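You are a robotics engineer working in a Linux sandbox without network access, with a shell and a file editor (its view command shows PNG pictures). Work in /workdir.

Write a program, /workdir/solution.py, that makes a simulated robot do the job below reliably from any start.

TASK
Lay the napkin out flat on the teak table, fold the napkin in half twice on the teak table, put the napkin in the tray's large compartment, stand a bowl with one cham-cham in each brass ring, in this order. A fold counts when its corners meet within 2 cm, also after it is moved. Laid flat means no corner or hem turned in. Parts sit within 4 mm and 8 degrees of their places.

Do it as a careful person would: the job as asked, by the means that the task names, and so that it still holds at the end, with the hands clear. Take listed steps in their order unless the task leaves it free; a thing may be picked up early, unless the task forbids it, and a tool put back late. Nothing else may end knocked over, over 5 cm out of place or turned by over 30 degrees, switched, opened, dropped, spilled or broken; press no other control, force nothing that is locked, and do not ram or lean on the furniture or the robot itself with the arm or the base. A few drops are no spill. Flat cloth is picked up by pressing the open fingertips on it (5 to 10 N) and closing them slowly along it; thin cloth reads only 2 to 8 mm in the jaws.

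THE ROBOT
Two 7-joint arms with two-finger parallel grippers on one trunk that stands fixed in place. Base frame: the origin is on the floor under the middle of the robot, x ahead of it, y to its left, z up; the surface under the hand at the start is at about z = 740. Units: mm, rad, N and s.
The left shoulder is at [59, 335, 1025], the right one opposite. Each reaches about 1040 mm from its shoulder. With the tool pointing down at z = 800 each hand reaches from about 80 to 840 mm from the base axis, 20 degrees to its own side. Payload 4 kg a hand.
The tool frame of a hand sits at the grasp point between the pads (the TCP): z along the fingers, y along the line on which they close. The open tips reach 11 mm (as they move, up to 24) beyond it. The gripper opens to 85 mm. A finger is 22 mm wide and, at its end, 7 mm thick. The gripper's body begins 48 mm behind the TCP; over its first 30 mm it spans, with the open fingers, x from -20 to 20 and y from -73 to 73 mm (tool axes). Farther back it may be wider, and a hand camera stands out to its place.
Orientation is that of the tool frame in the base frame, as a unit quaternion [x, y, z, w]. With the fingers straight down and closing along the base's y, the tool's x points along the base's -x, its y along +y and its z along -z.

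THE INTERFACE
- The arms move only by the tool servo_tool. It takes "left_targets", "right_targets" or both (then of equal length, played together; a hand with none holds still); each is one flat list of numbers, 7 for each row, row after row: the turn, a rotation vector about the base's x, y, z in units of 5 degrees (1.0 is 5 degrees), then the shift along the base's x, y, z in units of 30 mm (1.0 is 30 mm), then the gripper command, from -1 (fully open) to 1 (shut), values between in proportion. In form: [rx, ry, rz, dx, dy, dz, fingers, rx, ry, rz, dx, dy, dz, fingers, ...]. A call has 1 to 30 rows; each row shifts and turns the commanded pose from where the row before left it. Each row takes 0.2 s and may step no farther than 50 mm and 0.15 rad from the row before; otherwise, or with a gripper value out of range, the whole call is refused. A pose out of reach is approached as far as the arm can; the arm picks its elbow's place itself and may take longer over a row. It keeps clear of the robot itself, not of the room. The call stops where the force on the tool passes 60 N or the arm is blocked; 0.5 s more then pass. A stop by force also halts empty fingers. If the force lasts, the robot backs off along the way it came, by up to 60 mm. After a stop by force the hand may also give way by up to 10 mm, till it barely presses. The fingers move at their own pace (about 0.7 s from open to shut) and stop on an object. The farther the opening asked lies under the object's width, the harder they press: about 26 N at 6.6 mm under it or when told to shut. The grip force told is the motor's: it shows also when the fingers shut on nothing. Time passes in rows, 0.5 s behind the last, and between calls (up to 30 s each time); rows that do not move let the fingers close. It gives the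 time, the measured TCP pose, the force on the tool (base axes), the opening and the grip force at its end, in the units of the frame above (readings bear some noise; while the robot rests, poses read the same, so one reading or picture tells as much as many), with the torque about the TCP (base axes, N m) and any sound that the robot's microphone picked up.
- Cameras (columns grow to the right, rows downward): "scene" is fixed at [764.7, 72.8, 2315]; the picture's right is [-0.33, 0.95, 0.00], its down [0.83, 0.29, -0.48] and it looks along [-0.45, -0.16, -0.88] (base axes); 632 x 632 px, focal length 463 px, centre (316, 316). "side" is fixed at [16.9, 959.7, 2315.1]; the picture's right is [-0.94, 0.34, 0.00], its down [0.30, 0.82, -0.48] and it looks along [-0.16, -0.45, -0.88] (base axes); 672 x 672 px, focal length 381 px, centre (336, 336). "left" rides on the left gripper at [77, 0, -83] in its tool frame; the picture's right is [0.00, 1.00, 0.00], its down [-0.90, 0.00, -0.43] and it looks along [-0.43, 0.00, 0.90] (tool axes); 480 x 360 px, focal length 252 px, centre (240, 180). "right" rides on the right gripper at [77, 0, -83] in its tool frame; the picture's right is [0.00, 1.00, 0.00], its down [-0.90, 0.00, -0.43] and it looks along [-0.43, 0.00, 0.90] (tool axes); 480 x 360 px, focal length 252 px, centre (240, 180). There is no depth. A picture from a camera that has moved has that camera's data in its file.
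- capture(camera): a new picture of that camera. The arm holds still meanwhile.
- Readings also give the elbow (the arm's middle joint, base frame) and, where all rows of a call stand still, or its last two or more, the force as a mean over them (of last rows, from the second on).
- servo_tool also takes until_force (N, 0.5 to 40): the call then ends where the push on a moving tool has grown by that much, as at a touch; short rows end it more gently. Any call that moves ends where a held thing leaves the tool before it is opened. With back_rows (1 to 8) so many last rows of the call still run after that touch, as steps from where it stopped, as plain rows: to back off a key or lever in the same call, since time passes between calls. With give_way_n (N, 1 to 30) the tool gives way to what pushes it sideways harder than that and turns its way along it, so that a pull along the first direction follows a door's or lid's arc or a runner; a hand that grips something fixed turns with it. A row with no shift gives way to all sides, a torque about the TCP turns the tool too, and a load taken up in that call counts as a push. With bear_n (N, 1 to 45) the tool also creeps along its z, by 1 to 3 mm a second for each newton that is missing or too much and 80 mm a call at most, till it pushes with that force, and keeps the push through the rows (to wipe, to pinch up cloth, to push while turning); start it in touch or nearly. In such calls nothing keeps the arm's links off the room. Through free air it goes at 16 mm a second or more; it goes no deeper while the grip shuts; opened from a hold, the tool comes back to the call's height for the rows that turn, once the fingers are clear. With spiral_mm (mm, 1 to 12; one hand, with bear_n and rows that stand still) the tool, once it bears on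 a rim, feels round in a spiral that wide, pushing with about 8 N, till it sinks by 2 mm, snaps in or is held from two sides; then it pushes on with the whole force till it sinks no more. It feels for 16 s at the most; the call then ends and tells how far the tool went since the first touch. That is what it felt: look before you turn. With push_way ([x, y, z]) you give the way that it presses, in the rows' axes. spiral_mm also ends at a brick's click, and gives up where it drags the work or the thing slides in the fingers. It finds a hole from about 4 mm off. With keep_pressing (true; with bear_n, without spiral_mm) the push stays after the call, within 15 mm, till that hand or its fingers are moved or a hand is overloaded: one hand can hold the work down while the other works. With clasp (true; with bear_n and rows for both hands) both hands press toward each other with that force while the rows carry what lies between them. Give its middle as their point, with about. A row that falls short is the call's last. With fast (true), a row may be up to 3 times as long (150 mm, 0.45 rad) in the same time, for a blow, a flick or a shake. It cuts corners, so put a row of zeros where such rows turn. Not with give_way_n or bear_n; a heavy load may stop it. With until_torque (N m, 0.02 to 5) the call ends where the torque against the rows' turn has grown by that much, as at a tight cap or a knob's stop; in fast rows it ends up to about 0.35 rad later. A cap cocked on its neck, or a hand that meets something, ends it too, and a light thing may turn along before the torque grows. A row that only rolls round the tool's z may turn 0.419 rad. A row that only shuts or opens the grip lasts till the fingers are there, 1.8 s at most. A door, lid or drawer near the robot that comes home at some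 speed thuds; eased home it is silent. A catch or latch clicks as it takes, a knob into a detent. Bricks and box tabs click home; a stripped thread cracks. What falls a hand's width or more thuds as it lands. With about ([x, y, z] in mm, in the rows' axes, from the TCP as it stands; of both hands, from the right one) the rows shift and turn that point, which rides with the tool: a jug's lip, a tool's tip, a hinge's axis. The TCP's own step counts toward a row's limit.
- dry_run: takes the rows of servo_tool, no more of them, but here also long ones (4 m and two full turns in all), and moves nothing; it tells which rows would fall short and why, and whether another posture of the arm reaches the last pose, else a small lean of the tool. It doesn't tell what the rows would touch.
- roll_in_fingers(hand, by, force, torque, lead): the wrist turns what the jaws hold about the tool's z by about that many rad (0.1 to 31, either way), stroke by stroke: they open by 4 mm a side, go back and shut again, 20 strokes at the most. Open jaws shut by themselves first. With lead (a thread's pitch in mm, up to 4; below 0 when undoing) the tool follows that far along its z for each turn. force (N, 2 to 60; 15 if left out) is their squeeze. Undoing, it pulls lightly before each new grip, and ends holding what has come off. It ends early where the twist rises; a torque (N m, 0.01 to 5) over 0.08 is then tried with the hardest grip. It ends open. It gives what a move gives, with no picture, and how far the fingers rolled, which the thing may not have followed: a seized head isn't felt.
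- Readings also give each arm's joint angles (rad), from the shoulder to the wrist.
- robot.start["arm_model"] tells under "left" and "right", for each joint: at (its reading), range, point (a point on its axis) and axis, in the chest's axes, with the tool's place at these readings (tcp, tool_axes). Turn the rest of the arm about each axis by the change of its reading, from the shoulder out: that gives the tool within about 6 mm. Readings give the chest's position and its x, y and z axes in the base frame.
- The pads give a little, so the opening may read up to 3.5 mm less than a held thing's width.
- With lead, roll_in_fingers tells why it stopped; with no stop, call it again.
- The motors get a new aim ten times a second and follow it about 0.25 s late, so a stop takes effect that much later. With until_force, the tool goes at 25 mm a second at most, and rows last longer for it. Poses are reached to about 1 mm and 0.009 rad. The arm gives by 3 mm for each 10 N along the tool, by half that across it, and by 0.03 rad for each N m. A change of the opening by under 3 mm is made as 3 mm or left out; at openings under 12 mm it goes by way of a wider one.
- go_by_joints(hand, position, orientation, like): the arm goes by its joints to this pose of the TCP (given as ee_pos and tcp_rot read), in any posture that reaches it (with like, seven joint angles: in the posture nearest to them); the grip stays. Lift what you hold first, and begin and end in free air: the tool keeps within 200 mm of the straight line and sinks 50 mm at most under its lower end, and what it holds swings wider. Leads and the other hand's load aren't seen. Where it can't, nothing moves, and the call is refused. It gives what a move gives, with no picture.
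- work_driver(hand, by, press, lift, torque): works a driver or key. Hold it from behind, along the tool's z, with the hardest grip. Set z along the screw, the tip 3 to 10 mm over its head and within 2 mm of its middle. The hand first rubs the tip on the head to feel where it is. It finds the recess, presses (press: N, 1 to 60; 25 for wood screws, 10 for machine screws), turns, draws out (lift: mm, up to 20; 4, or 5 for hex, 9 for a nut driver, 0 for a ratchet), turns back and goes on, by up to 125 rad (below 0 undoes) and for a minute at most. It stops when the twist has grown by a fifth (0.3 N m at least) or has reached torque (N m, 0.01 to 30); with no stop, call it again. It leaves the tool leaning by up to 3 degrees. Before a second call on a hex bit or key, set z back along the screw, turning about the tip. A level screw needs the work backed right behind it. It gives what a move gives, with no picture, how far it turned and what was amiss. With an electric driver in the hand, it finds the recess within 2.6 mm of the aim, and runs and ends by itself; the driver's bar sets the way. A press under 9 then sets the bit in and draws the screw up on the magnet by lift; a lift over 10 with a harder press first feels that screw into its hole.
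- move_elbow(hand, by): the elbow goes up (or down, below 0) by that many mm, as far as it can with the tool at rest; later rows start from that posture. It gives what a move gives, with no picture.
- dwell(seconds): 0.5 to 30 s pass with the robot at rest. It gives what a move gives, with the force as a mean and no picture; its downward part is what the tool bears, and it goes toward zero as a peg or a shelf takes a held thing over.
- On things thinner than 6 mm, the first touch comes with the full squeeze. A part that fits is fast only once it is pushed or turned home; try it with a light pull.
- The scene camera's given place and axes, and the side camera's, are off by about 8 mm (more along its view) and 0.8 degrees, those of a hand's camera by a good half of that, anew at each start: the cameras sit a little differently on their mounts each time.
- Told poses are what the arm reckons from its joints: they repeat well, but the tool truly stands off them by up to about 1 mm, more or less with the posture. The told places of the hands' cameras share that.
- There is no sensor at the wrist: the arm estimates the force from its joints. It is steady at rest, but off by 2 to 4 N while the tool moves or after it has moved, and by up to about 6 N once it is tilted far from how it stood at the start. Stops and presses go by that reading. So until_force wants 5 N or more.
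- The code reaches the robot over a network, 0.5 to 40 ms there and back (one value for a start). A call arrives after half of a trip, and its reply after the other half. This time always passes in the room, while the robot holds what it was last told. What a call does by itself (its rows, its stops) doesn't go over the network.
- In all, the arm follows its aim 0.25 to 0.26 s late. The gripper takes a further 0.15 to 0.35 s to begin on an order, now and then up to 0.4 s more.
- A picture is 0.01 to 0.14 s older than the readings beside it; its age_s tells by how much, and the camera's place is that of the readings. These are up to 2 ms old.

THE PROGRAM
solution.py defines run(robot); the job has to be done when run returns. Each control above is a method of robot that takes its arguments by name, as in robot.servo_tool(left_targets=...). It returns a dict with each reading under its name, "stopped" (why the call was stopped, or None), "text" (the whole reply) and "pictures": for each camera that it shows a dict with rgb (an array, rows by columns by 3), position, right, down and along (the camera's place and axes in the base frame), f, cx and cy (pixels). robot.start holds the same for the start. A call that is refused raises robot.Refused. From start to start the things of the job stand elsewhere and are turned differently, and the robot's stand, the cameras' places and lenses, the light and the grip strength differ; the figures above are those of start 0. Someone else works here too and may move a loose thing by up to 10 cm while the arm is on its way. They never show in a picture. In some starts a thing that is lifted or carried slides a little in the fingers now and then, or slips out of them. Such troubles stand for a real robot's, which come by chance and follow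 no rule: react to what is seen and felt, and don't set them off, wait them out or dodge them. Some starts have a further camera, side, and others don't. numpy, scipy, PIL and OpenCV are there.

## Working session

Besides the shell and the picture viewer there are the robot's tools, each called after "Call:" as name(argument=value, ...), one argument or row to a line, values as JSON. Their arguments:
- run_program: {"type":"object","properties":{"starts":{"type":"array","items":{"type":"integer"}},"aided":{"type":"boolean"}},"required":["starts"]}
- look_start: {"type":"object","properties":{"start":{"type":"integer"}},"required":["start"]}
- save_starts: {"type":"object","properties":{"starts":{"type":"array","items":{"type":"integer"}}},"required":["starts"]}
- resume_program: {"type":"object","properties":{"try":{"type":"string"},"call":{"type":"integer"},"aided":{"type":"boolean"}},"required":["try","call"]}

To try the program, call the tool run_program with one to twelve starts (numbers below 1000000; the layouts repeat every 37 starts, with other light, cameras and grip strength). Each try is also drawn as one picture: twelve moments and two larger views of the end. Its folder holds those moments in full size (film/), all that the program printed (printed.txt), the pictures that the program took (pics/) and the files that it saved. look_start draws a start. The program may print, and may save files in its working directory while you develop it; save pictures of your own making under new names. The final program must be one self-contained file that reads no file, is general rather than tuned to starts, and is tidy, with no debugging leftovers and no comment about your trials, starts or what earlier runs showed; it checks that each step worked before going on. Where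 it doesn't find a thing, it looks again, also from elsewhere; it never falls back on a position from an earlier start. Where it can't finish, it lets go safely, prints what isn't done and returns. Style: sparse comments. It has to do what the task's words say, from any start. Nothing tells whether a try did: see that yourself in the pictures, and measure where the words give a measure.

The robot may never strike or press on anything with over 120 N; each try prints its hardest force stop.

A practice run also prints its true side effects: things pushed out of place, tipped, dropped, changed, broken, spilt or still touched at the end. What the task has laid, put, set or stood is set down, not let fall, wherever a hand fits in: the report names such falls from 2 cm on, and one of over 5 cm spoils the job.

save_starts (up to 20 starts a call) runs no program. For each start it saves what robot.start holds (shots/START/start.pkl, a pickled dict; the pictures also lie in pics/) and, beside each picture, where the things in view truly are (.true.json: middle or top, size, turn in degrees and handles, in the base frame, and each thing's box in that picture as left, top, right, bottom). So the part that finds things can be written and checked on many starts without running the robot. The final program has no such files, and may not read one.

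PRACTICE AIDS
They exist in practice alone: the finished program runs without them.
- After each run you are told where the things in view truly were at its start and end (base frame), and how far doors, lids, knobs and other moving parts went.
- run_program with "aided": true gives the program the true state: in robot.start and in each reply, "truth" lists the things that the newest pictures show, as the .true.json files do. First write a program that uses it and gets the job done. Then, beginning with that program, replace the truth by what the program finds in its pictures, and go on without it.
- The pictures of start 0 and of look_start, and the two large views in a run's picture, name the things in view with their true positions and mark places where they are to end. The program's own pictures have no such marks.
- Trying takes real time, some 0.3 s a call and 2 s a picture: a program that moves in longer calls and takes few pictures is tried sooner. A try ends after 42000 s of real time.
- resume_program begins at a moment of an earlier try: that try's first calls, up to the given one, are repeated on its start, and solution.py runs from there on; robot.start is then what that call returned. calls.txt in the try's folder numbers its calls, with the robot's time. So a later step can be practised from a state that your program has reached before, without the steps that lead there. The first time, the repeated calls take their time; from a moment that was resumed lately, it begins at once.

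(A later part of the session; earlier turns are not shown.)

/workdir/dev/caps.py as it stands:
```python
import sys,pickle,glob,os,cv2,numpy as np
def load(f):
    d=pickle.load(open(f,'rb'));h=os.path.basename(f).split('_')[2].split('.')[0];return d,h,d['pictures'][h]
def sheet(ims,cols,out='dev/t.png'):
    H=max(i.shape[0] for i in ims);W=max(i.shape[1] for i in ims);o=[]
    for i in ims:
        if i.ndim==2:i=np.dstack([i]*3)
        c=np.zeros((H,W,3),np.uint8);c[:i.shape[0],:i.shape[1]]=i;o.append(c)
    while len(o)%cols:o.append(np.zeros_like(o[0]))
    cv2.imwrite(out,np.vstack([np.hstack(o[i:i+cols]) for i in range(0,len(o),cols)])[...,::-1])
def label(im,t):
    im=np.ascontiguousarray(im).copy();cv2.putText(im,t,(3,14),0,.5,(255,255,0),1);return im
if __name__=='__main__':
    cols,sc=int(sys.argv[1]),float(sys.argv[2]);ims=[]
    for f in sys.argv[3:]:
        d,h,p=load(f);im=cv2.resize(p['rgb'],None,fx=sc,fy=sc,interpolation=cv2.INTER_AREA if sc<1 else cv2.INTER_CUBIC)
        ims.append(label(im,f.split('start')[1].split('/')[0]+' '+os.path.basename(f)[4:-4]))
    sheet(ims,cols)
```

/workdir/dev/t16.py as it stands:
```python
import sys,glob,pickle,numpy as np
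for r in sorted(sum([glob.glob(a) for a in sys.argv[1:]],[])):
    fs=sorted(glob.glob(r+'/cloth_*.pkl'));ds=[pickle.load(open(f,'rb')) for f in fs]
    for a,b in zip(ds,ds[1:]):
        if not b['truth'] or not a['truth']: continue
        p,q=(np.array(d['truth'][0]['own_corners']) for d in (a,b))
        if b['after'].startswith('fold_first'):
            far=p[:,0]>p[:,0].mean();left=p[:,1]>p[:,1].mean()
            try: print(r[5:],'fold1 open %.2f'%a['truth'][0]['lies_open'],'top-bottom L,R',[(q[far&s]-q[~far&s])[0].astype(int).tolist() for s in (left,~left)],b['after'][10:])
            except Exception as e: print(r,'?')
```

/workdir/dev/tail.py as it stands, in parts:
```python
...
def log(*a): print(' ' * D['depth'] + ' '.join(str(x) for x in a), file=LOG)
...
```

Call:
run_program(
  starts=[522,523,526,528,531,532,535,538,539,540,541,544],
  aided=true,
)

```text
start 522: the program ran to its end; ended at 169 s after 83 calls; force stops 0; side effects: none; picture: runs/048_start522/film.png
truly, at the start (base frame, mm): napkin middle [547.0, -13.0, 762.0], its own corners [[648.0, -47.0, 741.0], [593.0, 39.0, 741.0], [534.0, 83.0, 744.0], [469.0, -113.0, 741.0]], 24% lying open; teak table top [583.0, -42.0, 740.0], turned 90.0 degrees; tray's large compartment top [534.0, -350.0, 744.0], turned 90.0 degrees; steel katori bowl middle [407.0, 364.0, 754.0], turned -136.0 degrees; coconut cham-cham middle [624.0, 197.0, 755.0], turned 152.0 degrees; steel katori bowl middle [366.0, 187.0, 754.0], turned -142.0 degrees; coconut cham-cham middle [598.0, 149.0, 755.0], turned 152.0 degrees; sweets plate middle [611.0, 173.0, 748.0], turned 62.0 degrees; teal tray middle [483.0, -350.0, 749.0], turned -90.0 degrees; chrome bezel middle [615.0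, 522.0, 743.0], turned -90.0 degrees; large brass crown middle [505.0, 555.0, 747.0], turned -90.0 degrees; stove knob middle [705.0, 525.0, 751.0], turned -55.0 degrees
truly, at the end (base frame, mm): napkin middle [530.0, -352.0, 747.0], its own corners [[598.0, -277.0, 745.0], [605.0, -293.0, 746.0], [595.0, -266.0, 746.0], [594.0, -268.0, 745.0]], 27% lying open; teak table top [583.0, -42.0, 740.0], turned 90.0 degrees; tray's large compartment top [533.0, -352.0, 744.0], turned 91.0 degrees; steel katori bowl middle [407.0, 364.0, 754.0], turned -136.0 degrees; coconut cham-cham middle [624.0, 197.0, 755.0], turned 152.0 degrees; steel katori bowl middle [366.0, 187.0, 754.0], turned -142.0 degrees; coconut cham-cham middle [598.0, 149.0, 755.0], turned 152.0 degrees; burner body middle [505.0, 675.0, 754.0], turned -90.0 degrees; large brass crown middle [505.0, 555.0, 747.0], turned -90.0 degrees; teal tray middle [482.0, -353.0, 749.0], turned -89.0 degrees; chrome bezel middle [615.0, 522.0, 743.0], turned -90.0 degrees

start 523: the program ran to its end; ended at 212 s after 110 calls; force stops 0; side effects: none; picture: runs/048_start523/film.png
truly, at the start (base frame, mm): napkin middle [584.0, -41.0, 767.0], its own corners [[670.0, -98.0, 741.0], [621.0, 8.0, 740.0], [587.0, 56.0, 741.0], [490.0, -125.0, 741.0]], 25% lying open; tray's large compartment top [584.0, -350.0, 744.0], turned 90.0 degrees; steel katori bowl middle [400.0, 357.0, 754.0], turned -154.0 degrees; coconut cham-cham middle [680.0, 244.0, 755.0], turned -168.0 degrees; steel katori bowl middle [526.0, 177.0, 754.0], turned -108.0 degrees; coconut cham-cham middle [692.0, 191.0, 755.0], turned -168.0 degrees; sweets plate middle [686.0, 217.0, 748.0], turned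 102.0 degrees; teal tray middle [533.0, -350.0, 749.0], turned -90.0 degrees; large brass crown middle [555.0, 555.0, 747.0], turned -90.0 degrees
truly, at the end (base frame, mm): napkin middle [483.0, -53.0, 743.0], its own corners [[543.0, 117.0, 741.0], [558.0, -198.0, 741.0], [546.0, -219.0, 741.0], [547.0, 91.0, 759.0]], 49% lying open; teak table top [633.0, -42.0, 740.0], turned 90.0 degrees; tray's large compartment top [584.0, -350.0, 744.0], turned 90.0 degrees; steel katori bowl middle [400.0, 357.0, 754.0], turned -154.0 degrees; coconut cham-cham middle [680.0, 244.0, 755.0], turned -168.0 degrees; steel katori bowl middle [526.0, 177.0, 754.0], turned -108.0 degrees; coconut cham-cham middle [692.0, 191.0, 755.0], turned -168.0 degrees; burner body middle [555.0, 675.0, 754.0], turned -90.0 degrees; large brass crown middle [555.0, 555.0, 747.0], turned -90.0 degrees
Trying again: the napkin does not lie as it should
Not done: the napkin is not folded twice and in the tray

start 526: the program ran to its end; ended at 131 s after 70 calls; force stops 0; side effects: none; picture: runs/048_start526/film.png
truly, at the start (base frame, mm): napkin middle [493.0, -19.0, 763.0], its own corners [[574.0, -83.0, 741.0], [544.0, 11.0, 741.0], [493.0, 68.0, 741.0], [402.0, -107.0, 741.0]], 25% lying open; teak table top [583.0, -92.0, 740.0], turned 90.0 degrees; tray's large compartment top [534.0, -400.0, 744.0], turned 90.0 degrees; steel katori bowl middle [356.0, 299.0, 754.0], turned -138.0 degrees; coconut cham-cham middle [521.0, 174.0, 755.0], turned 168.0 degrees; steel katori bowl middle [492.0, 327.0, 754.0], turned 74.0 degrees; coconut cham-cham middle [510.0, 120.0, 755.0], turned 168.0 degrees; sweets plate middle [516.0, 147.0, 748.0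], turned 78.0 degrees; teal tray middle [483.0, -400.0, 749.0], turned -90.0 degrees; chrome bezel middle [615.0, 472.0, 743.0], turned -90.0 degrees; large brass crown middle [505.0, 505.0, 747.0], turned -90.0 degrees
truly, at the end (base frame, mm): napkin middle [437.0, -107.0, 742.0], its own corners [[515.0, -266.0, 741.0], [514.0, -255.0, 741.0], [504.0, 56.0, 741.0], [502.0, 50.0, 741.0]], 50% lying open; teak table top [583.0, -92.0, 740.0], turned 90.0 degrees; tray's large compartment top [534.0, -400.0, 744.0], turned 90.0 degrees; steel katori bowl middle [356.0, 299.0, 754.0], turned -138.0 degrees; coconut cham-cham middle [521.0, 174.0, 755.0], turned 168.0 degrees; steel katori bowl middle [492.0, 327.0, 754.0], turned 74.0 degrees; coconut cham-cham middle [510.0, 120.0, 755.0], turned 168.0 degrees; burner body middle [505.0, 625.0, 754.0], turned -90.0 degrees; large brass crown middle [505.0, 505.0, 747.0], turned -90.0 degrees; teal tray middle [483.0, -400.0, 749.0], turned -90.0 degrees; table stove middle [585.0, 810.0, 775.0], turned -90.0 degrees
Trying again: the napkin does not lie as it should
Not done: the napkin is not folded twice and in the tray

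start 528: the program ran to its end; ended at 218 s after 106 calls; force stops 0; side effects: none; picture: runs/048_start528/film.png
truly, at the start (base frame, mm): napkin middle [405.0, -20.0, 762.0], its own corners [[484.0, -97.0, 741.0], [465.0, 8.0, 741.0], [429.0, 71.0, 746.0], [280.0, -63.0, 741.0]], 28% lying open; teak table top [533.0, -42.0, 740.0], turned 90.0 degrees; tray's large compartment top [484.0, -350.0, 744.0], turned 90.0 degrees; steel katori bowl middle [297.0, 330.0, 754.0], turned 173.0 degrees; coconut cham-cham middle [468.0, 271.0, 755.0], turned -164.0 degrees; steel katori bowl middle [323.0, 212.0, 754.0], turned -163.0 degrees; coconut cham-cham middle [484.0, 219.0, 755.0], turned -164.0 degrees; teal tray middle [433.0, -350.0, 749.0], turned -90.0 degrees; sweets plate middle [476.0, 245.0, 748.0], turned 106.0 degrees
truly, at the end (base frame, mm): napkin middle [478.0, -352.0, 747.0], its own corners [[545.0, -266.0, 745.0], [551.0, -283.0, 745.0], [556.0, -288.0, 750.0], [537.0, -266.0, 746.0]], 27% lying open; teak table top [533.0, -42.0, 740.0], turned 90.0 degrees; tray's large compartment top [484.0, -350.0, 744.0], turned 90.0 degrees; steel katori bowl middle [297.0, 330.0, 754.0], turned 173.0 degrees; coconut cham-cham middle [468.0, 271.0, 755.0], turned -164.0 degrees; steel katori bowl middle [323.0, 212.0, 754.0], turned -163.0 degrees; coconut cham-cham middle [484.0, 219.0, 755.0], turned -164.0 degrees; burner body middle [455.0, 675.0, 754.0], turned -90.0 degrees; large brass crown middle [455.0, 555.0, 747.0], turned -90.0 degrees; chrome bezel middle [565.0, 522.0, 743.0], turned -90.0 degrees; teal tray middle [433.0, -350.0, 749.0], turned -90.0 degrees; blue spill dish middle [602.0, 650.0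, 747.0], turned -90.0 degrees; table stove middle [535.0, 860.0, 775.0], turned -90.0 degrees

start 531: the program ran to its end; ended at 107 s after 54 calls; force stops 0; side effects: none; picture: runs/048_start531/film.png
truly, at the start (base frame, mm): napkin middle [624.0, 315.0, 763.0], its own corners [[704.0, 241.0, 741.0], [688.0, 343.0, 740.0], [636.0, 405.0, 741.0], [510.0, 241.0, 741.0]], 30% lying open; teak table top [683.0, 308.0, 740.0], turned 90.0 degrees; tray's large compartment top [634.0, 0.0, 744.0], turned 90.0 degrees; steel katori bowl middle [487.0, 676.0, 754.0], turned 100.0 degrees; coconut cham-cham middle [716.0, 561.0, 755.0], turned -155.0 degrees; steel katori bowl middle [476.0, 558.0, 754.0], turned 179.0 degrees; coconut cham-cham middle [739.0, 511.0, 755.0], turned -155.0 degrees; teal tray middle [583.0, 0.0, 749.0], turned -90.0 degrees; sweets plate middle [727.0, 536.0, 748.0], turned 115.0 degrees
truly, at the end (base frame, mm): napkin middle [529.0, 289.0, 742.0], its own corners [[614.0, 132.0, 741.0], [593.0, 442.0, 742.0], [587.0, 456.0, 741.0], [611.0, 141.0, 741.0]], 51% lying open; teak table top [683.0, 308.0, 740.0], turned 90.0 degrees; tray's large compartment top [634.0, 0.0, 744.0], turned 90.0 degrees; steel katori bowl middle [487.0, 676.0, 754.0], turned 100.0 degrees; coconut cham-cham middle [716.0, 561.0, 755.0], turned -155.0 degrees; steel katori bowl middle [476.0, 558.0, 754.0], turned 179.0 degrees; coconut cham-cham middle [739.0, 511.0, 755.0], turned -155.0 degrees
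Trying again: the napkin does not lie as it should
Not done: the napkin is not folded twice and in the tray

start 532: the program ran to its end; ended at 92 s after 53 calls; force stops 0; side effects: none; picture: runs/048_start532/film.png
truly, at the start (base frame, mm): napkin middle [571.0, -71.0, 767.0], its own corners [[672.0, -90.0, 741.0], [613.0, -1.0, 741.0], [531.0, 29.0, 741.0], [501.0, -179.0, 741.0]], 24% lying open; teak table top [633.0, -42.0, 740.0], turned 90.0 degrees; tray's large compartment top [584.0, -350.0, 744.0], turned 90.0 degrees; steel katori bowl middle [500.0, 355.0, 754.0], turned 147.0 degrees; coconut cham-cham middle [698.0, 214.0, 755.0], turned -176.0 degrees; steel katori bowl middle [408.0, 214.0, 754.0], turned 35.0 degrees; coconut cham-cham middle [702.0, 159.0, 755.0], turned -176.0 degrees; teal tray middle [533.0, -350.0, 749.0], turned -90.0 degrees; sweets plate middle [700.0, 186.0, 748.0], turned 94.0 degrees; large brass crown middle [555.0, 555.0, 747.0], turned -90.0 degrees; chrome bezel middle [665.0, 522.0, 743.0], turned -90.0 degrees
truly, at the end (base frame, mm): napkin middle [489.0, -62.0, 742.0], its own corners [[566.0, -223.0, 742.0], [562.0, 87.0, 741.0], [556.0, 101.0, 741.0], [561.0, -217.0, 741.0]], 49% lying open; teak table top [633.0, -42.0, 740.0], turned 90.0 degrees; tray's large compartment top [584.0, -350.0, 744.0], turned 90.0 degrees; steel katori bowl middle [500.0, 355.0, 754.0], turned 147.0 degrees; coconut cham-cham middle [698.0, 214.0, 755.0], turned -176.0 degrees; steel katori bowl middle [408.0, 214.0, 754.0], turned 35.0 degrees; coconut cham-cham middle [702.0, 159.0, 755.0], turned -176.0 degrees; burner body middle [555.0, 675.0, 754.0], turned -90.0 degrees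; large brass crown middle [555.0, 555.0, 747.0], turned -90.0 degrees
Trying again: the napkin does not lie as it should
Not done: the napkin is not folded twice and in the tray

start 535: the program ran to its end; ended at 131 s after 73 calls; force stops 0; side effects: none; picture: runs/048_start535/film.png
truly, at the start (base frame, mm): napkin middle [582.0, -7.0, 764.0], its own corners [[679.0, -40.0, 741.0], [610.0, 35.0, 741.0], [558.0, 74.0, 741.0], [515.0, -112.0, 741.0]], 23% lying open; teak table top [683.0, 8.0, 740.0], turned 90.0 degrees; tray's large compartment top [634.0, -300.0, 744.0], turned 90.0 degrees; steel katori bowl middle [413.0, 373.0, 754.0], turned 125.0 degrees; coconut cham-cham middle [702.0, 252.0, 755.0], turned 159.0 degrees; steel katori bowl middle [457.0, 210.0, 754.0], turned -55.0 degrees; coconut cham-cham middle [683.0, 201.0, 755.0], turned 159.0 degrees; sweets plate middle [693.0, 226.0, 748.0], turned 69.0 degrees; teal tray middle [583.0, -300.0, 749.0], turned -90.0 degrees
truly, at the end (base frame, mm): napkin middle [530.0, -22.0, 742.0], its own corners [[600.0, -183.0, 741.0], [597.0, -175.0, 742.0], [602.0, 136.0, 742.0], [603.0, 136.0, 741.0]], 49% lying open; teak table top [683.0, 8.0, 740.0], turned 90.0 degrees; tray's large compartment top [634.0, -300.0, 744.0], turned 90.0 degrees; steel katori bowl middle [413.0, 373.0, 754.0], turned 125.0 degrees; coconut cham-cham middle [702.0, 252.0, 755.0], turned 159.0 degrees; steel katori bowl middle [457.0, 210.0, 754.0], turned -55.0 degrees; coconut cham-cham middle [683.0, 201.0, 755.0], turned 159.0 degrees; large brass crown middle [605.0, 605.0, 747.0], turned -90.0 degrees; burner body middle [605.0, 725.0, 754.0], turned -90.0 degrees
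Trying again: the napkin does not lie as it should
Not done: the napkin is not folded twice and in the tray

start 538: the program ran to its end; ended at 154 s after 78 calls; force stops 0; side effects: none; picture: runs/048_start538/film.png
truly, at the start (base frame, mm): napkin middle [434.0, -92.0, 766.0], its own corners [[528.0, -145.0, 741.0], [476.0, -56.0, 741.0], [436.0, 20.0, 741.0], [331.0, -172.0, 741.0]], 27% lying open; teak table top [483.0, -92.0, 740.0], turned 90.0 degrees; tray's large compartment top [434.0, -400.0, 744.0], turned 90.0 degrees; steel katori bowl middle [350.0, 220.0, 754.0], turned -6.0 degrees; coconut cham-cham middle [542.0, 121.0, 755.0], turned 163.0 degrees; steel katori bowl middle [331.0, 114.0, 754.0], turned -77.0 degrees; coconut cham-cham middle [525.0, 69.0, 755.0], turned 163.0 degrees; teal tray middle [383.0, -400.0, 749.0], turned -90.0 degrees; sweets plate middle [534.0, 95.0, 748.0], turned 73.0 degrees
truly, at the end (base frame, mm): napkin middle [456.0, -182.0, 744.0], its own corners [[547.0, -135.0, 741.0], [539.0, -119.0, 742.0], [541.0, -115.0, 741.0], [530.0, -117.0, 741.0]], 26% lying open; teak table top [483.0, -92.0, 740.0], turned 90.0 degrees; tray's large compartment top [434.0, -400.0, 744.0], turned 90.0 degrees; steel katori bowl middle [350.0, 220.0, 754.0], turned -6.0 degrees; coconut cham-cham middle [537.0, 155.0, 755.0], turned 167.0 degrees; steel katori bowl middle [331.0, 114.0, 754.0], turned -77.0 degrees; coconut cham-cham middle [524.0, 101.0, 755.0], turned 167.0 degrees; teal tray middle [383.0, -400.0, 749.0], turned -90.0 degrees; sweets plate middle [531.0, 128.0, 748.0], turned 77.0 degrees
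Trying again: a hand fell short
Not done: the napkin is not folded twice and in the tray

start 539: the program ran to its end; ended at 208 s after 93 calls; force stops 0; side effects: none; picture: runs/048_start539/film.png
truly, at the start (base frame, mm): napkin middle [409.0, -228.0, 764.0], its own corners [[495.0, -293.0, 741.0], [470.0, -189.0, 741.0], [443.0, -129.0, 741.0], [284.0, -282.0, 741.0]], 26% lying open; teak table top [533.0, -242.0, 740.0], turned 90.0 degrees; tray's large compartment top [484.0, -550.0, 744.0], turned 90.0 degrees; steel katori bowl middle [335.0, 143.0, 754.0], turned 150.0 degrees; coconut cham-cham middle [548.0, 109.0, 755.0], turned 150.0 degrees; steel katori bowl middle [364.0, -7.0, 754.0], turned -150.0 degrees; coconut cham-cham middle [521.0, 61.0, 755.0], turned 150.0 degrees; sweets plate middle [535.0, 85.0, 748.0], turned 60.0 degrees; teal tray middle [433.0, -550.0, 749.0], turned -90.0 degrees
truly, at the end (base frame, mm): napkin middle [490.0, -333.0, 747.0], its own corners [[542.0, -235.0, 741.0], [572.0, -294.0, 741.0], [579.0, -270.0, 741.0], [573.0, -269.0, 741.0]], 27% lying open; teak table top [533.0, -242.0, 740.0], turned 90.0 degrees; tray's large compartment top [484.0, -550.0, 744.0], turned 90.0 degrees; steel katori bowl middle [335.0, 143.0, 754.0], turned 150.0 degrees; coconut cham-cham middle [548.0, 109.0, 755.0], turned 150.0 degrees; steel katori bowl middle [364.0, -7.0, 754.0], turned -150.0 degrees; coconut cham-cham middle [521.0, 61.0, 755.0], turned 150.0 degrees; teal tray middle [433.0, -550.0, 749.0], turned -90.0 degrees; table stove middle [535.0, 660.0, 775.0], turned -90.0 degrees; burner body middle [455.0, 475.0, 754.0], turned -90.0 degrees; large brass crown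 middle [455.0, 355.0, 747.0], turned -90.0 degrees
Trying again: the napkin does not lie as it should
Not done: the napkin is not folded twice and in the tray

start 540: the program ran to its end; ended at 192 s after 94 calls; force stops 0; side effects: none; picture: runs/048_start540/film.png
truly, at the start (base frame, mm): napkin middle [686.0, -104.0, 767.0], its own corners [[774.0, -157.0, 741.0], [722.0, -62.0, 740.0], [677.0, -6.0, 741.0], [586.0, -186.0, 748.0]], 24% lying open; tray's large compartment top [684.0, -450.0, 744.0], turned 90.0 degrees; steel katori bowl middle [515.0, 267.0, 754.0], turned -65.0 degrees; coconut cham-cham middle [675.0, 169.0, 755.0], turned -162.0 degrees; steel katori bowl middle [504.0, 80.0, 754.0], turned 83.0 degrees; coconut cham-cham middle [692.0, 117.0, 755.0], turned -162.0 degrees; teal tray middle [633.0, -450.0, 749.0], turned -90.0 degrees; sweets plate middle [684.0, 143.0, 748.0], turned 108.0 degrees
truly, at the end (base frame, mm): napkin middle [628.0, -152.0, 741.0], its own corners [[781.0, -313.0, 741.0], [754.0, -19.0, 741.0], [473.0, 6.0, 741.0], [469.0, -306.0, 741.0]], 99% lying open; teak table top [733.0, -142.0, 740.0], turned 90.0 degrees; tray's large compartment top [684.0, -450.0, 744.0], turned 90.0 degrees; steel katori bowl middle [515.0, 267.0, 754.0], turned -65.0 degrees; coconut cham-cham middle [675.0, 169.0, 755.0], turned -162.0 degrees; steel katori bowl middle [504.0, 80.0, 754.0], turned 83.0 degrees; coconut cham-cham middle [692.0, 117.0, 755.0], turned -162.0 degrees
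Trying again: enough
Not done: the napkin is not folded twice and in the tray

start 541: the program ran to its end; ended at 194 s after 100 calls; force stops 0; side effects: none; picture: runs/048_start541/film.png
truly, at the start (base frame, mm): napkin middle [549.0, 280.0, 767.0], its own corners [[641.0, 223.0, 741.0], [595.0, 318.0, 741.0], [543.0, 412.0, 741.0], [447.0, 202.0, 741.0]], 29% lying open; teak table top [683.0, 208.0, 740.0], turned 90.0 degrees; tray's large compartment top [634.0, -100.0, 744.0], turned 90.0 degrees; steel katori bowl middle [483.0, 599.0, 754.0], turned 121.0 degrees; coconut cham-cham middle [676.0, 520.0, 755.0], turned 166.0 degrees; steel katori bowl middle [458.0, 464.0, 754.0], turned -112.0 degrees; coconut cham-cham middle [663.0, 467.0, 755.0], turned 166.0 degrees; sweets plate middle [670.0, 493.0, 748.0], turned 76.0 degrees; large brass crown middle [605.0, 805.0, 747.0], turned -90.0 degrees; teal tray middle [583.0, -100.0, 749.0], turned -90.0 degrees; chrome bezel middle [715.0, 772.0, 743.0], turned -90.0 degrees
truly, at the end (base frame, mm): napkin middle [579.0, 189.0, 741.0], its own corners [[419.0, 35.0, 741.0], [717.0, 52.0, 741.0], [732.0, 339.0, 744.0], [422.0, 349.0, 741.0]], 98% lying open; teak table top [683.0, 208.0, 740.0], turned 90.0 degrees; tray's large compartment top [634.0, -100.0, 744.0], turned 90.0 degrees; steel katori bowl middle [483.0, 599.0, 754.0], turned 121.0 degrees; coconut cham-cham middle [676.0, 520.0, 755.0], turned 166.0 degrees; steel katori bowl middle [458.0, 464.0, 754.0], turned -112.0 degrees; coconut cham-cham middle [663.0, 467.0, 755.0], turned 166.0 degrees
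Trying again: enough
Not done: the napkin is not folded twice and in the tray

start 544: the program ran to its end; ended at 250 s after 123 calls; force stops 0; side effects: none; picture: runs/048_start544/film.png
truly, at the start (base frame, mm): napkin middle [363.0, 1.0, 761.0], its own corners [[442.0, -56.0, 741.0], [416.0, 40.0, 741.0], [382.0, 106.0, 741.0], [249.0, -44.0, 741.0]], 22% lying open; teak table top [483.0, 8.0, 740.0], turned 90.0 degrees; tray's large compartment top [434.0, -300.0, 744.0], turned 90.0 degrees; steel katori bowl middle [334.0, 393.0, 754.0], turned 144.0 degrees; coconut cham-cham middle [540.0, 262.0, 755.0], turned -142.0 degrees; steel katori bowl middle [334.0, 260.0, 754.0], turned 175.0 degrees; coconut cham-cham middle [574.0, 219.0, 755.0], turned -142.0 degrees; sweets plate middle [557.0, 240.0, 748.0], turned 128.0 degrees; teal tray middle [383.0, -300.0, 749.0], turned -90.0 degrees
truly, at the end (base frame, mm): napkin middle [435.0, -69.0, 744.0], its own corners [[489.0, 32.0, 741.0], [518.0, -5.0, 741.0], [532.0, -25.0, 743.0], [479.0, 11.0, 755.0]], 30% lying open; teak table top [483.0, 8.0, 740.0], turned 90.0 degrees; tray's large compartment top [434.0, -300.0, 744.0], turned 90.0 degrees; steel katori bowl middle [334.0, 393.0, 754.0], turned 144.0 degrees; coconut cham-cham middle [540.0, 262.0, 755.0], turned -142.0 degrees; steel katori bowl middle [334.0, 260.0, 754.0], turned 175.0 degrees; coconut cham-cham middle [574.0, 219.0, 755.0], turned -142.0 degrees; large brass crown middle [405.0, 605.0, 747.0], turned -90.0 degrees; burner body middle [405.0, 725.0, 754.0], turned -90.0 degrees; chrome bezel middle [515.0, 572.0, 743.0], turned -90.0 degrees; blue spill dish middle [552.0, 700.0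, 747.0], turned -90.0 degrees; stove knob middle [605.0, 575.0, 751.0], turned -55.0 degrees; table stove middle [485.0, 910.0, 775.0], turned -90.0 degrees; teal tray middle [383.0, -300.0, 749.0], turned -90.0 degrees
Trying again: the napkin does not lie as it should
Not done: the napkin is not folded twice and in the tray
```

```bash
cd /workdir
cat > dev/sum.py <<'E'
import sys,glob,re
for r in sorted(sum([glob.glob(a) for a in sys.argv[1:]],[])):
    L=open(r+'/log.txt').read().split('\n');o=[];act='';c=''
    for l in L:
        m=re.match(r' ?> (pull_apart|spread|toss|fold_first|fold_second|stow|scrape|unfold)\b.*?(-?\d*)$',l)
        if m and not l.startswith('  '): act=m[1].replace('fold_','')[:6]+(m[2] if m[1]=='spread' else '')
        if 'TROUBLE' in l and not act.endswith('!'): act+='!'
        m=re.search(r'= cloth .*area ([\d.]+) \w+ flat (\w+) rect \[ *([\d.]+) +([\d.]+)',l)
        if m: c=m
        m=re.search(r'= TRUE \[\[.*\]\] ([\d.]+) ([\d.]+) meet (.*)',l)
        if m:
            q=eval(m[3]);s=f'{act} {m[1]}'
            if act[:5]=='first': s+=f' {sorted(q)[:2]} r{float(c[3]):.0f}x{float(c[4]):.0f} a{c[1]}'
            elif act[:4] in('seco','stow'): s+=f' max{max(q)} r{float(c[3]):.0f}x{float(c[4]):.0f}'
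            elif c[2]=='True': s+='F'
            if act: o.append(s)
    print(r[5:],' | '.join(o).replace(', ',','),[l for l in L if l.startswith('real') or 'Error' in l])
E
python3 dev/sum.py 'runs/048*'; python3 dev/t16.py 'runs/048*'
```

```text
048_start522 pull_a 0.4 | spread0 0.97F | first 0.5 [7,12] r165x324 a0.532 | second 0.27 max24 r163x172 | stow 0.27 max29 r166x167 ['real 1850']
048_start523 pull_a 0.33 | spread-90 0.76 | spread-90 0.87 | spread0 0.96 | spread0 0.94F | first 0.49 [24,32] r166x338 a0.520 ['real 2240']
048_start526 pull_a 0.33 | spread-90 0.86 | spread0 0.98F | first 0.5 [6,11] r173x323 a0.526 ['real 1574']
048_start528 pull_a 0.32 | spread-90 0.91 | spread0 0.98F | first 0.5 [6,9] r166x319 a0.527 | second 0.26 max39 r161x171 | stow 0.27 max29 r168x170 ['real 2458']
048_start531 pull_a 0.45 | spread0 0.98F | first 0.51 [9,15] r164x327 a0.529 ['real 1252']
048_start532 pull_a 0.35 | spread0 0.98F | first 0.49 [8,15] r163x326 a0.530 ['real 1076']
048_start535 pull_a 0.32 | spread-90 0.89 | spread0 0.98F | first 0.49 [1,9] r171x321 a0.529 ['real 1644']
048_start538 pull_a 0.4 | spread0 0.96F | first 0.5 [5,10] r165x319 a0.526 ['real 1861']
048_start539 pull_a 0.36 | spread-90 0.87 | spread0 0.98F | first 0.49 [9,9] r164x326 a0.534 | second 0.27 max66 r176x188 ['real 2197']
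048_start540 pull_a 0.34 | spread-90 0.8 | spread0 0.98 | spread0 0.98 | spread90 0.99 ['real 1987']
048_start541 pull_a 0.42 | spread0 0.71 | spread0 0.77 | spread-90 0.76 | spread0 0.98 ['real 2230']
048_start544 pull_a 0.36 | pull_a 0.41 | spread0 0.84 | spread-90 0.81 | spread0 0.97F | first 0.5 [5,29] r163x320 a0.527 | second 0.3 max71 r180x189 ['real 2784']
048_start522 fold1 open 0.97 top-bottom L,R [[4, -11, 1], [5, -5, 0]] 
048_start523 fold1 open 0.94 top-bottom L,R [[4, -26, 18], [-12, -21, 0]] 
048_start526 fold1 open 0.98 top-bottom L,R [[2, 6, 0], [-1, 11, 0]] 
048_start528 fold1 open 0.98 top-bottom L,R [[4, 1, 5], [0, 9, 1]] 
048_start531 fold1 open 0.98 top-bottom L,R [[6, -14, 1], [3, -9, 0]] 
048_start532 fold1 open 0.98 top-bottom L,R [[6, -14, 0], [5, -6, 1]] 
048_start535 fold1 open 0.98 top-bottom L,R [[-1, 0, 1], [-3, 8, 1]] 
048_start538 fold1 open 0.96 top-bottom L,R [[2, -10, 0], [5, -2, 1]] 
048_start539 fold1 open 0.98 top-bottom L,R [[8, 3, 0], [2, 9, 2]] 
048_start544 fold1 open 0.97 top-bottom L,R [[-9, -21, 18], [5, -2, 0]] 
```

```bash
cd /workdir && for s in 522 528 538 539 544; do echo "== $s"; awk '/> fold_second/{f=1} f{print} /= TRUE \[/{if(f){exit}}' runs/048_start$s/log.txt | grep  "centred\|  = \|PEEK\|TRUE\|TROUB\|w[0-9]\.[0-9]/" | cut -c1-150 | sed 's/  */ /g'; done 2>&1 | cut -c1-170 | grep -v "#.*l .* r " | head -70; python3 dev/caps.py 5 0.8 $(for s in 522 528 538 539 544; do ls runs/048_start$s/cap_*fold_second.pkl | sed -n 3p; done); cp dev/t.png dev/t1.png;  python3 dev/cl.py 5 384 $(python3 - <<'E'
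import glob,pickle
for k in ('fold_first','fold_second'):
  for s in (522,528,538,539,544):
    fs=sorted(glob.glob(f'/workdir/runs/048_start{s}/cloth_*.pkl'));g=[f for f in fs if pickle.load(open(f,'rb'))['after'].startswith(k)]
    print((g or fs[-1:])[0])
E
); python3 -c "
import cv2,numpy as np
a,b=cv2.imread('/workdir/dev/t1.png'),cv2.imread('/workdir/dev/t.png');cv2.imwrite('/workdir/dev/t.png',np.vstack([b[:384],a,b[384:]]))"
```

```text
== 522
 > centred left [380.2 -71.7 746.9 1.7 30. 0.9 46. ]
 #51 cap_012_left_centred.pkl
 > centred right [ 492.7 -70.5 741.4 -178.3 0. 0. 60. ]
 #52 cap_013_right_centred.pkl
 #55 servo 106.0 l [368.4 -68.3 766.8] F[-1. 2.1 6. ] w6.9/6.7 
 #56 servo 107.1 l [368.4 -68.3 766.8] F[-1. 2.1 5.9] w6.9/6.3 
 #57 servo 108.2 l [368.4 -68.3 766.8] F[-1.1 2.1 6. ] w6.9/6.6 
 #58 servo 109.4 l [368.4 -68.3 766.8] F[-1. 2.1 6.1] w6.9/6.5 
 #59 servo 110.8 l [367.8 -68.6 772.2] F[-0.2 0.7 -0.8] w2.4/30.8 
 #60 servo 111.8 l [368.5 -67.8 789.1] F[-0.3 0.2 -1.7] w2.4/30.8 
 #61 servo 113.3 l [368.5 -68.3 817.8] F[0.1 0. 0.9] w2.4/31.0 
 = PEEK [[486, -214, 741], [484, 69, 742], [480, 81, 741], [486, -211, 741]]
= TRUE [[630, -73, 741], [631, -77, 742], [628, -53, 741], [626, -58, 741]] 0.27 769.0 meet [4, 24, 5, 16, 20, 20]
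== 528
 > centred left [347.7 -54.9 746.9 -3. 30. -1.6 46. ]
 #74 cap_014_left_centred.pkl
 > centred right [ 459.7 -61.2 741.4 -183. 0. 0. 60. ]
 #75 cap_015_right_centred.pkl
 #78 servo 151.4 l [336.3 -52.1 767.9] F[-0.5 0.9 7.1] w6.8/3.3 
 #79 servo 152.5 l [336.3 -52.1 767.9] F[-0.4 0.9 7.1] w6.8/3.9 
 #80 servo 153.6 l [336.3 -52.1 767.9] F[-0.5 0.9 7.1] w6.8/2.8 
 #81 servo 154.7 l [336.3 -52.1 767.9] F[-0.4 0.9 7.1] w6.8/3.1 
 #82 servo 156.2 l [336.2 -51.5 772.5] F[-0.7 1.2 0.2] w2.1/19.8 
 #83 servo 157.1 l [335.7 -51.5 789.4] F[-0.5 1.2 0.1] w2.1/19.4 
 #84 servo 158.6 l [335.8 -51.6 817.8] F[-1.1 1.1 -0.3] w2.1/20.0 
 = PEEK [[434, -216, 741], [433, -205, 742], [458, 83, 746], [459, 85, 741]]
 #86 servo 171.9 r [460.5 -53.2 769.1] F[ 0. -0.3 0. ] w3.1/6.1 
= TRUE [[553, -37, 741], [563, -70, 742], [559, -51, 748], [545, -35, 741]] 0.26 773.0 meet [34, 20, 22, 8, 17, 39]
== 538
 > centred left [ 347.3 -116.9 746.9 3.9 29.9 2. 46. ]
 #59 cap_015_left_centred.pkl
 > centred right [ 458.2 -113. 741.4 -176.1 0. 0. 60. ]
 #60 cap_016_right_centred.pkl
 #63 servo 118.9 l [ 335.1 -114. 767.6] F[-1.3 0.1 5.4] w4.5/5.0 
 #64 servo 120.0 l [ 335.1 -114. 767.6] F[-1.2 0.1 5.5] w4.5/5.1 
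 #65 servo 121.1 l [ 335.1 -114. 767.6] F[-1.2 0.2 5.4] w4.5/5.0 
 #66 servo 122.2 l [ 335.1 -114. 767.6] F[-1.3 -0.1 5.2] w4.5/4.7 
 #67 servo 123.1 l [ 335.7 -112.7 772.7] F[-0.1 -0.1 -0.8] w4.5/4.6 
 #68 servo 124.0 l [ 335.4 -112.7 789.9] F[-0.4 -0.1 -0.1] w4.5/4.6 
 #69 servo 125.6 l [ 335. -113.2 818.4] F[ 0.8 -0.8 -1.2] w4.5/4.6 
 = PEEK [[457, -260, 742], [446, 27, 742], [446, 36, 741], [454, -259, 741]]
 #71 servo 138.7 r [ 459. -112.1 769. ] F[-0.6 -0.5 0.6] w3.1/17.1 
 TROUBLE a hand fell short
== 539
 > centred left [ 357.6 -262.2 746.9 0.7 30. 0.4 46. ]
 #73 cap_014_left_centred.pkl
 > centred right [ 468. -263.8 741.4 -179.3 0. 0. 60. ]
 #74 cap_015_right_centred.pkl
 #77 servo 167.2 l [ 345.3 -258.5 767.4] F[-1.3 -1.3 4. ] w4.1/5.6 
 #78 servo 168.3 l [ 345.3 -258.5 767.4] F[-1.3 -1.3 4. ] w4.1/5.2 
 #79 servo 169.5 l [ 345.3 -258.5 767.4] F[-1.3 -1.4 4.1] w4.1/5.3 
 #80 servo 170.6 l [ 345.3 -258.5 767.4] F[-1.4 -1.2 4. ] w4.1/5.8 
 #81 servo 172.0 l [ 344.7 -257.3 772.5] F[-1.2 -0.6 0.5] w1.6/39.7 
 #82 servo 172.9 l [ 345. -257.6 789.6] F[-1.8 -1.6 -1.2] w1.6/39.4 
 #83 servo 174.8 l [ 345.4 -257. 848.2] F[-2.3 -0.1 -0.5] w1.6/40.2 
 = PEEK [[423, -403, 741], [426, -392, 742], [437, -117, 741], [434, -119, 741]]
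 #85 servo 184.8 r [ 467.6 -257.5 768.1] F[ 0.8 -1. 0.8] w2.4/27.2 
= TRUE [[542, -235, 741], [572, -294, 741], [579, -270, 741], [573, -269, 741]] 0.27 767.0 meet [66, 25, 6, 46, 51, 25]
== 544
 > centred left [357.2 -12.9 746.9 0.8 30. 0.4 46. ]
 #103 cap_018_left_centred.pkl
 > centred right [ 468.9 -9.3 741.4 -179.2 0. 0. 60. ]
 #104 cap_019_right_centred.pkl
 #107 servo 209.2 l [346.4 -15.9 767.7] F[ 1.4 -1.6 8. ] w4.4/3.8 
 #108 servo 210.4 l [346.4 -15.9 767.7] F[ 1.3 -1.6 8.1] w4.4/3.8 
 #109 servo 211.5 l [346.4 -15.9 767.7] F[ 1.2 -1.5 8. ] w4.4/3.9 
 #110 servo 212.6 l [346.4 -15.9 767.7] F[ 1.3 -1.6 7.9] w4.4/4.2 
 #111 servo 214.1 l [345.2 -15. 772.3] F[ 1. -1.8 0. ] w2.0/20.9 
 #112 servo 215.0 l [344.7 -15.4 789.8] F[ 1.5 -1.1 1. ] w2.0/20.7 Traceback (most recent call last):
  File "/workdir/dev/caps.py", line 18, in <module>
    sheet(ims,cols)
    ~~~~~^^^^^^^^^^
  File "/workdir/dev/caps.py", line 5, in sheet
    H=max(i.shape[0] for i in ims);W=max(i.shape[1] for i in ims);o=[]
ValueError: max() iterable argument is empty
Traceback (most recent call last):
  File "<string>", line 3, in <module>
    a,b=cv2.imread('/workdir/dev/t1.png'),cv2.imread('/workdir/dev/t.png');cv2.imwrite('/workdir/dev/t.png',np.vstack([b[:384],a,b[384:]]))
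                                                                                                            ~~~~~~~~~^^^^^^^^^^^^^^^^^^^^^
ValueError: all the input array dimensions except for the concatenation axis must match exactly, but along dimension 1, the array at index 0 has size 1920 and the array at index 1 has size 1800
```

View /workdir/dev/t.png

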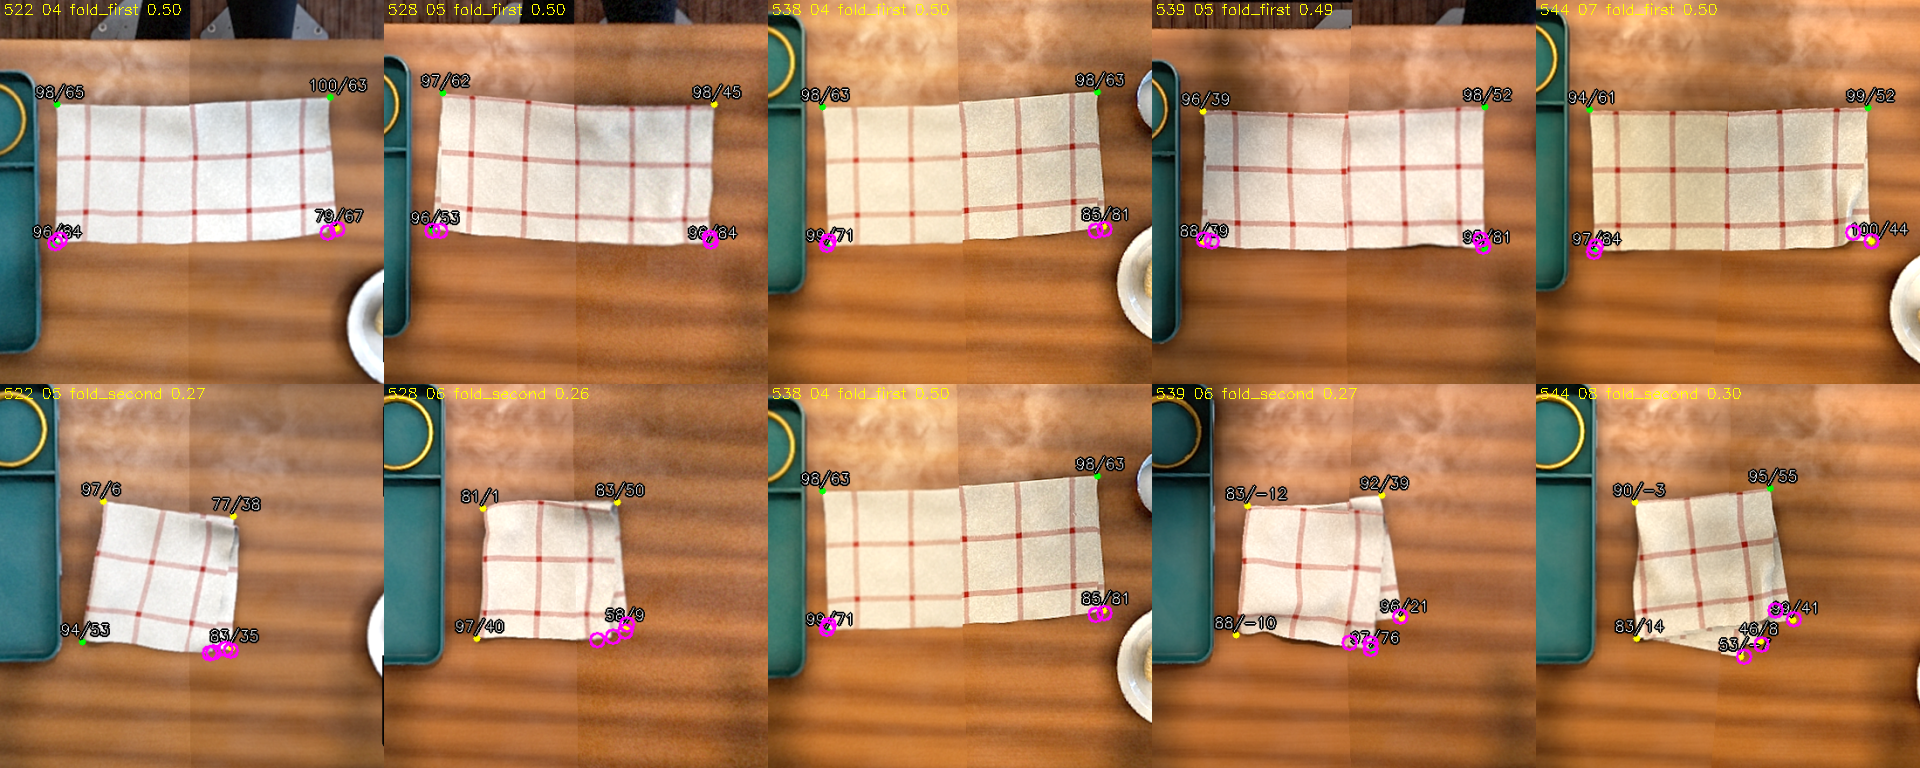

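```bash
cd /workdir && ls runs/048_start522/cap_01[2-4]* runs/048_start539/cap_01[4-6]*; python3 dev/caps.py 3 1 runs/048_start522/cap_01[2-4]*.pkl runs/048_start528/cap_01[4-6]*.pkl runs/048_start539/cap_01[4-6]*.pkl runs/048_start544/cap_01[89]*.pkl runs/048_start544/cap_020*.pkl; for s in 522 528 538 539 544; do grep -A2 "> centred" runs/048_start$s/log.txt | grep -v cap_ | tr '\n' ' ' | sed 's/--//g; s/  */ /g' | cut -c1-700; echo; done; awk '/> fold_second/{f=1} f{print}' runs/048_start538/log.txt | tail -22 | cut -c1-260
```

```text
runs/048_start522/cap_012_left_centred.pkl
runs/048_start522/cap_013_right_centred.pkl
runs/048_start522/cap_014_right_fold_second.pkl
runs/048_start539/cap_014_left_centred.pkl
runs/048_start539/cap_015_right_centred.pkl
runs/048_start539/cap_016_right_fold_second.pkl
 > centred left [485.5 56.6 741.4 89.6 0. 0. 46. ] = [481. 56.6 741.4 89.6 0. 0. 46. ] > centred right [ 489. -222.6 741.4 -90.4 0. 0. 46. ] = [ 487. -222.6 741.4 -90.4 0. 0. 46. ] > centred left [380.2 -71.7 746.9 1.7 30. 0.9 46. ] = [380.1 -68. 746.9 1.7 30. 0.9 46. ] > centred right [ 492.7 -70.5 741.4 -178.3 0. 0. 60. ] = [ 492.6 -68.7 741.4 -178.3 0. 0. 60. ] 

 > centred left [460.9 80.8 741.4 90.7 0. 0. 46. ] = [464.4 80.8 741.4 90.7 0. 0. 46. ] > centred right [ 456.4 -198.4 741.4 -89.3 0. 0. 46. ] = [ 461.7 -198.3 741.4 -89.3 0. 0. 46. ] > centred left [347.7 -54.9 746.9 -3. 30. -1.6 46. ] = [347.9 -51.9 746.9 -3. 30. -1.6 46. ] > centred right [ 459.7 -61.2 741.4 -183. 0. 0. 60. ] = [ 460.2 -53.3 741.4 -183. 0. 0. 60. ] 

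 > centred left [446.4 29.7 741.4 88.1 0. 0. 46. ] = [443.7 29.8 741.4 88.1 0. 0. 46. ] > centred right [ 450. -249. 741.4 -91.9 0. 0. 46. ] = [ 442.8 -248.8 741.4 -91.9 0. 0. 46. ] > centred left [ 347.3 -116.9 746.9 3.9 29.9 2. 46. ] = [ 347. -112.2 746.9 3.9 29.9 2. 46. ] > centred right [ 458.2 -113. 741.4 -176.1 0. 0. 60. ] = [ 458.1 -112. 741.4 -176.1 0. 0. 60. ] 

 > centred left [ 459.3 -122.8 741.4 90.4 0. 0. 46. ] = [ 463.1 -122.8 741.4 90.4 0. 0. 46. ] > centred right [ 460.4 -408.5 741.4 -89.6 0. 0. 46. ] = [ 460.9 -408.5 741.4 -89.6 0. 0. 46. ] > centred left [ 357.6 -262.2 746.9 0.7 30. 0.4 46. ] = [ 357.6 -257.2 746.9 0.7 30. 0.4 46. ] > centred right [ 468. -263.8 741.4 -179.3 0. 0. 60. ] = [ 467.9 -257.3 741.4 -179.3 0. 0. 60. ] 

 > centred left [465.4 124.3 741.4 88. 0. 0. 46. ] = [464.6 124.3 741.4 88. 0. 0. 46. ] > centred right [ 456.4 -155.4 741.4 -92. 0. 0. 46. ] = [ 461.9 -155.6 741.4 -92. 0. 0. 46. ] > centred left [357.2 -12.9 746.9 0.8 30. 0.4 46. ] = [357.3 -15.4 746.9 0.8 30. 0.4 46. ] > centred right [ 468.9 -9.3 741.4 -179.2 0. 0. 60. ] = [ 468.9 -13.1 741.4 -179.2 0. 0. 60. ] 

  #63 servo 118.9 l [ 335.1 -114.   767.6] F[-1.3  0.1  5.4] w4.5/5.0  
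  #64 servo 120.0 l [ 335.1 -114.   767.6] F[-1.2  0.1  5.5] w4.5/5.1  
  #65 servo 121.1 l [ 335.1 -114.   767.6] F[-1.2  0.2  5.4] w4.5/5.0  
  #66 servo 122.2 l [ 335.1 -114.   767.6] F[-1.3 -0.1  5.2] w4.5/4.7  
  #67 servo 123.1 l [ 335.7 -112.7  772.7] F[-0.1 -0.1 -0.8] w4.5/4.6  
  #68 servo 124.0 l [ 335.4 -112.7  789.9] F[-0.4 -0.1 -0.1] w4.5/4.6  
 #69 servo 125.6 l [ 335.  -113.2  818.4] F[ 0.8 -0.8 -1.2] w4.5/4.6  
 #70 cap_017_right_fold_second.pkl
 = PEEK [[457, -260, 742], [446, 27, 742], [446, 36, 741], [454, -259, 741]]
 #71 servo 138.7 r [ 459.  -112.1  769. ] F[-0.6 -0.5  0.6] w3.1/17.1  
 #72 servo 145.2 l [ 378.5 -117.   865.4] F[-0.6 -0.6  0.9] w4.5/4.5 r [ 501.5 -125.2  863.6] F[-0.3  1.   0.7] w3.1/16.6  
 #73 servo 147.7 l [ 377.5 -216.   780.6] F[-1.1  0.7  0.1] w4.5/4.1 r [ 501.4 -224.7  778.3] F[-0.6  1.5  1.4] w3.1/16.7  
 #74 servo 150.1 l [ 378.5 -259.1  828.1] F[-0.2  0.8 -0.3] w24.1/0.0 r [ 501.1 -267.8  825.5] F[-0.4 -0.3 -1.9] w24.5/0.1  
> look_at_napkin
 #75 servo 150.8 l [ 379.2 -259.5  832.7] F[-1.2 -1.   0.1] w24.1/0.1 r [ 502.  -267.2  864.7] F[-0.5  0.4 -0.5] w24.5/0.1  ['left hand out of reach, approached as far as the arm can: row 1 (row 1: the arm would meet the other arm; short by 29.0 mm and 0.0 rad
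 TROUBLE a hand fell short
> put_back
> let_go
#76 servo 152.1 l [ 379.3 -259.6  834.2] F[-0.2 -0.4  0.4] w36.4/0.1  
#77 servo 153.6 r [ 502.  -267.8  866.1] F[-1.1  0.5  0.5] w36.4/0.0  
#78 servo 154.3 l [ 379.2 -258.6  843.2] F[ 0.7 -1.   0.6] w36.4/0.0 r [ 502.  -267.8  866.1] F[-1.1  0.5  0.5] w36.4/0.1  ['left hand out of reach, approached as far as the arm can: row 1 (row 1: the arm would meet the other arm; short by 17.0 mm and 0.0 rad)
real 1861
```

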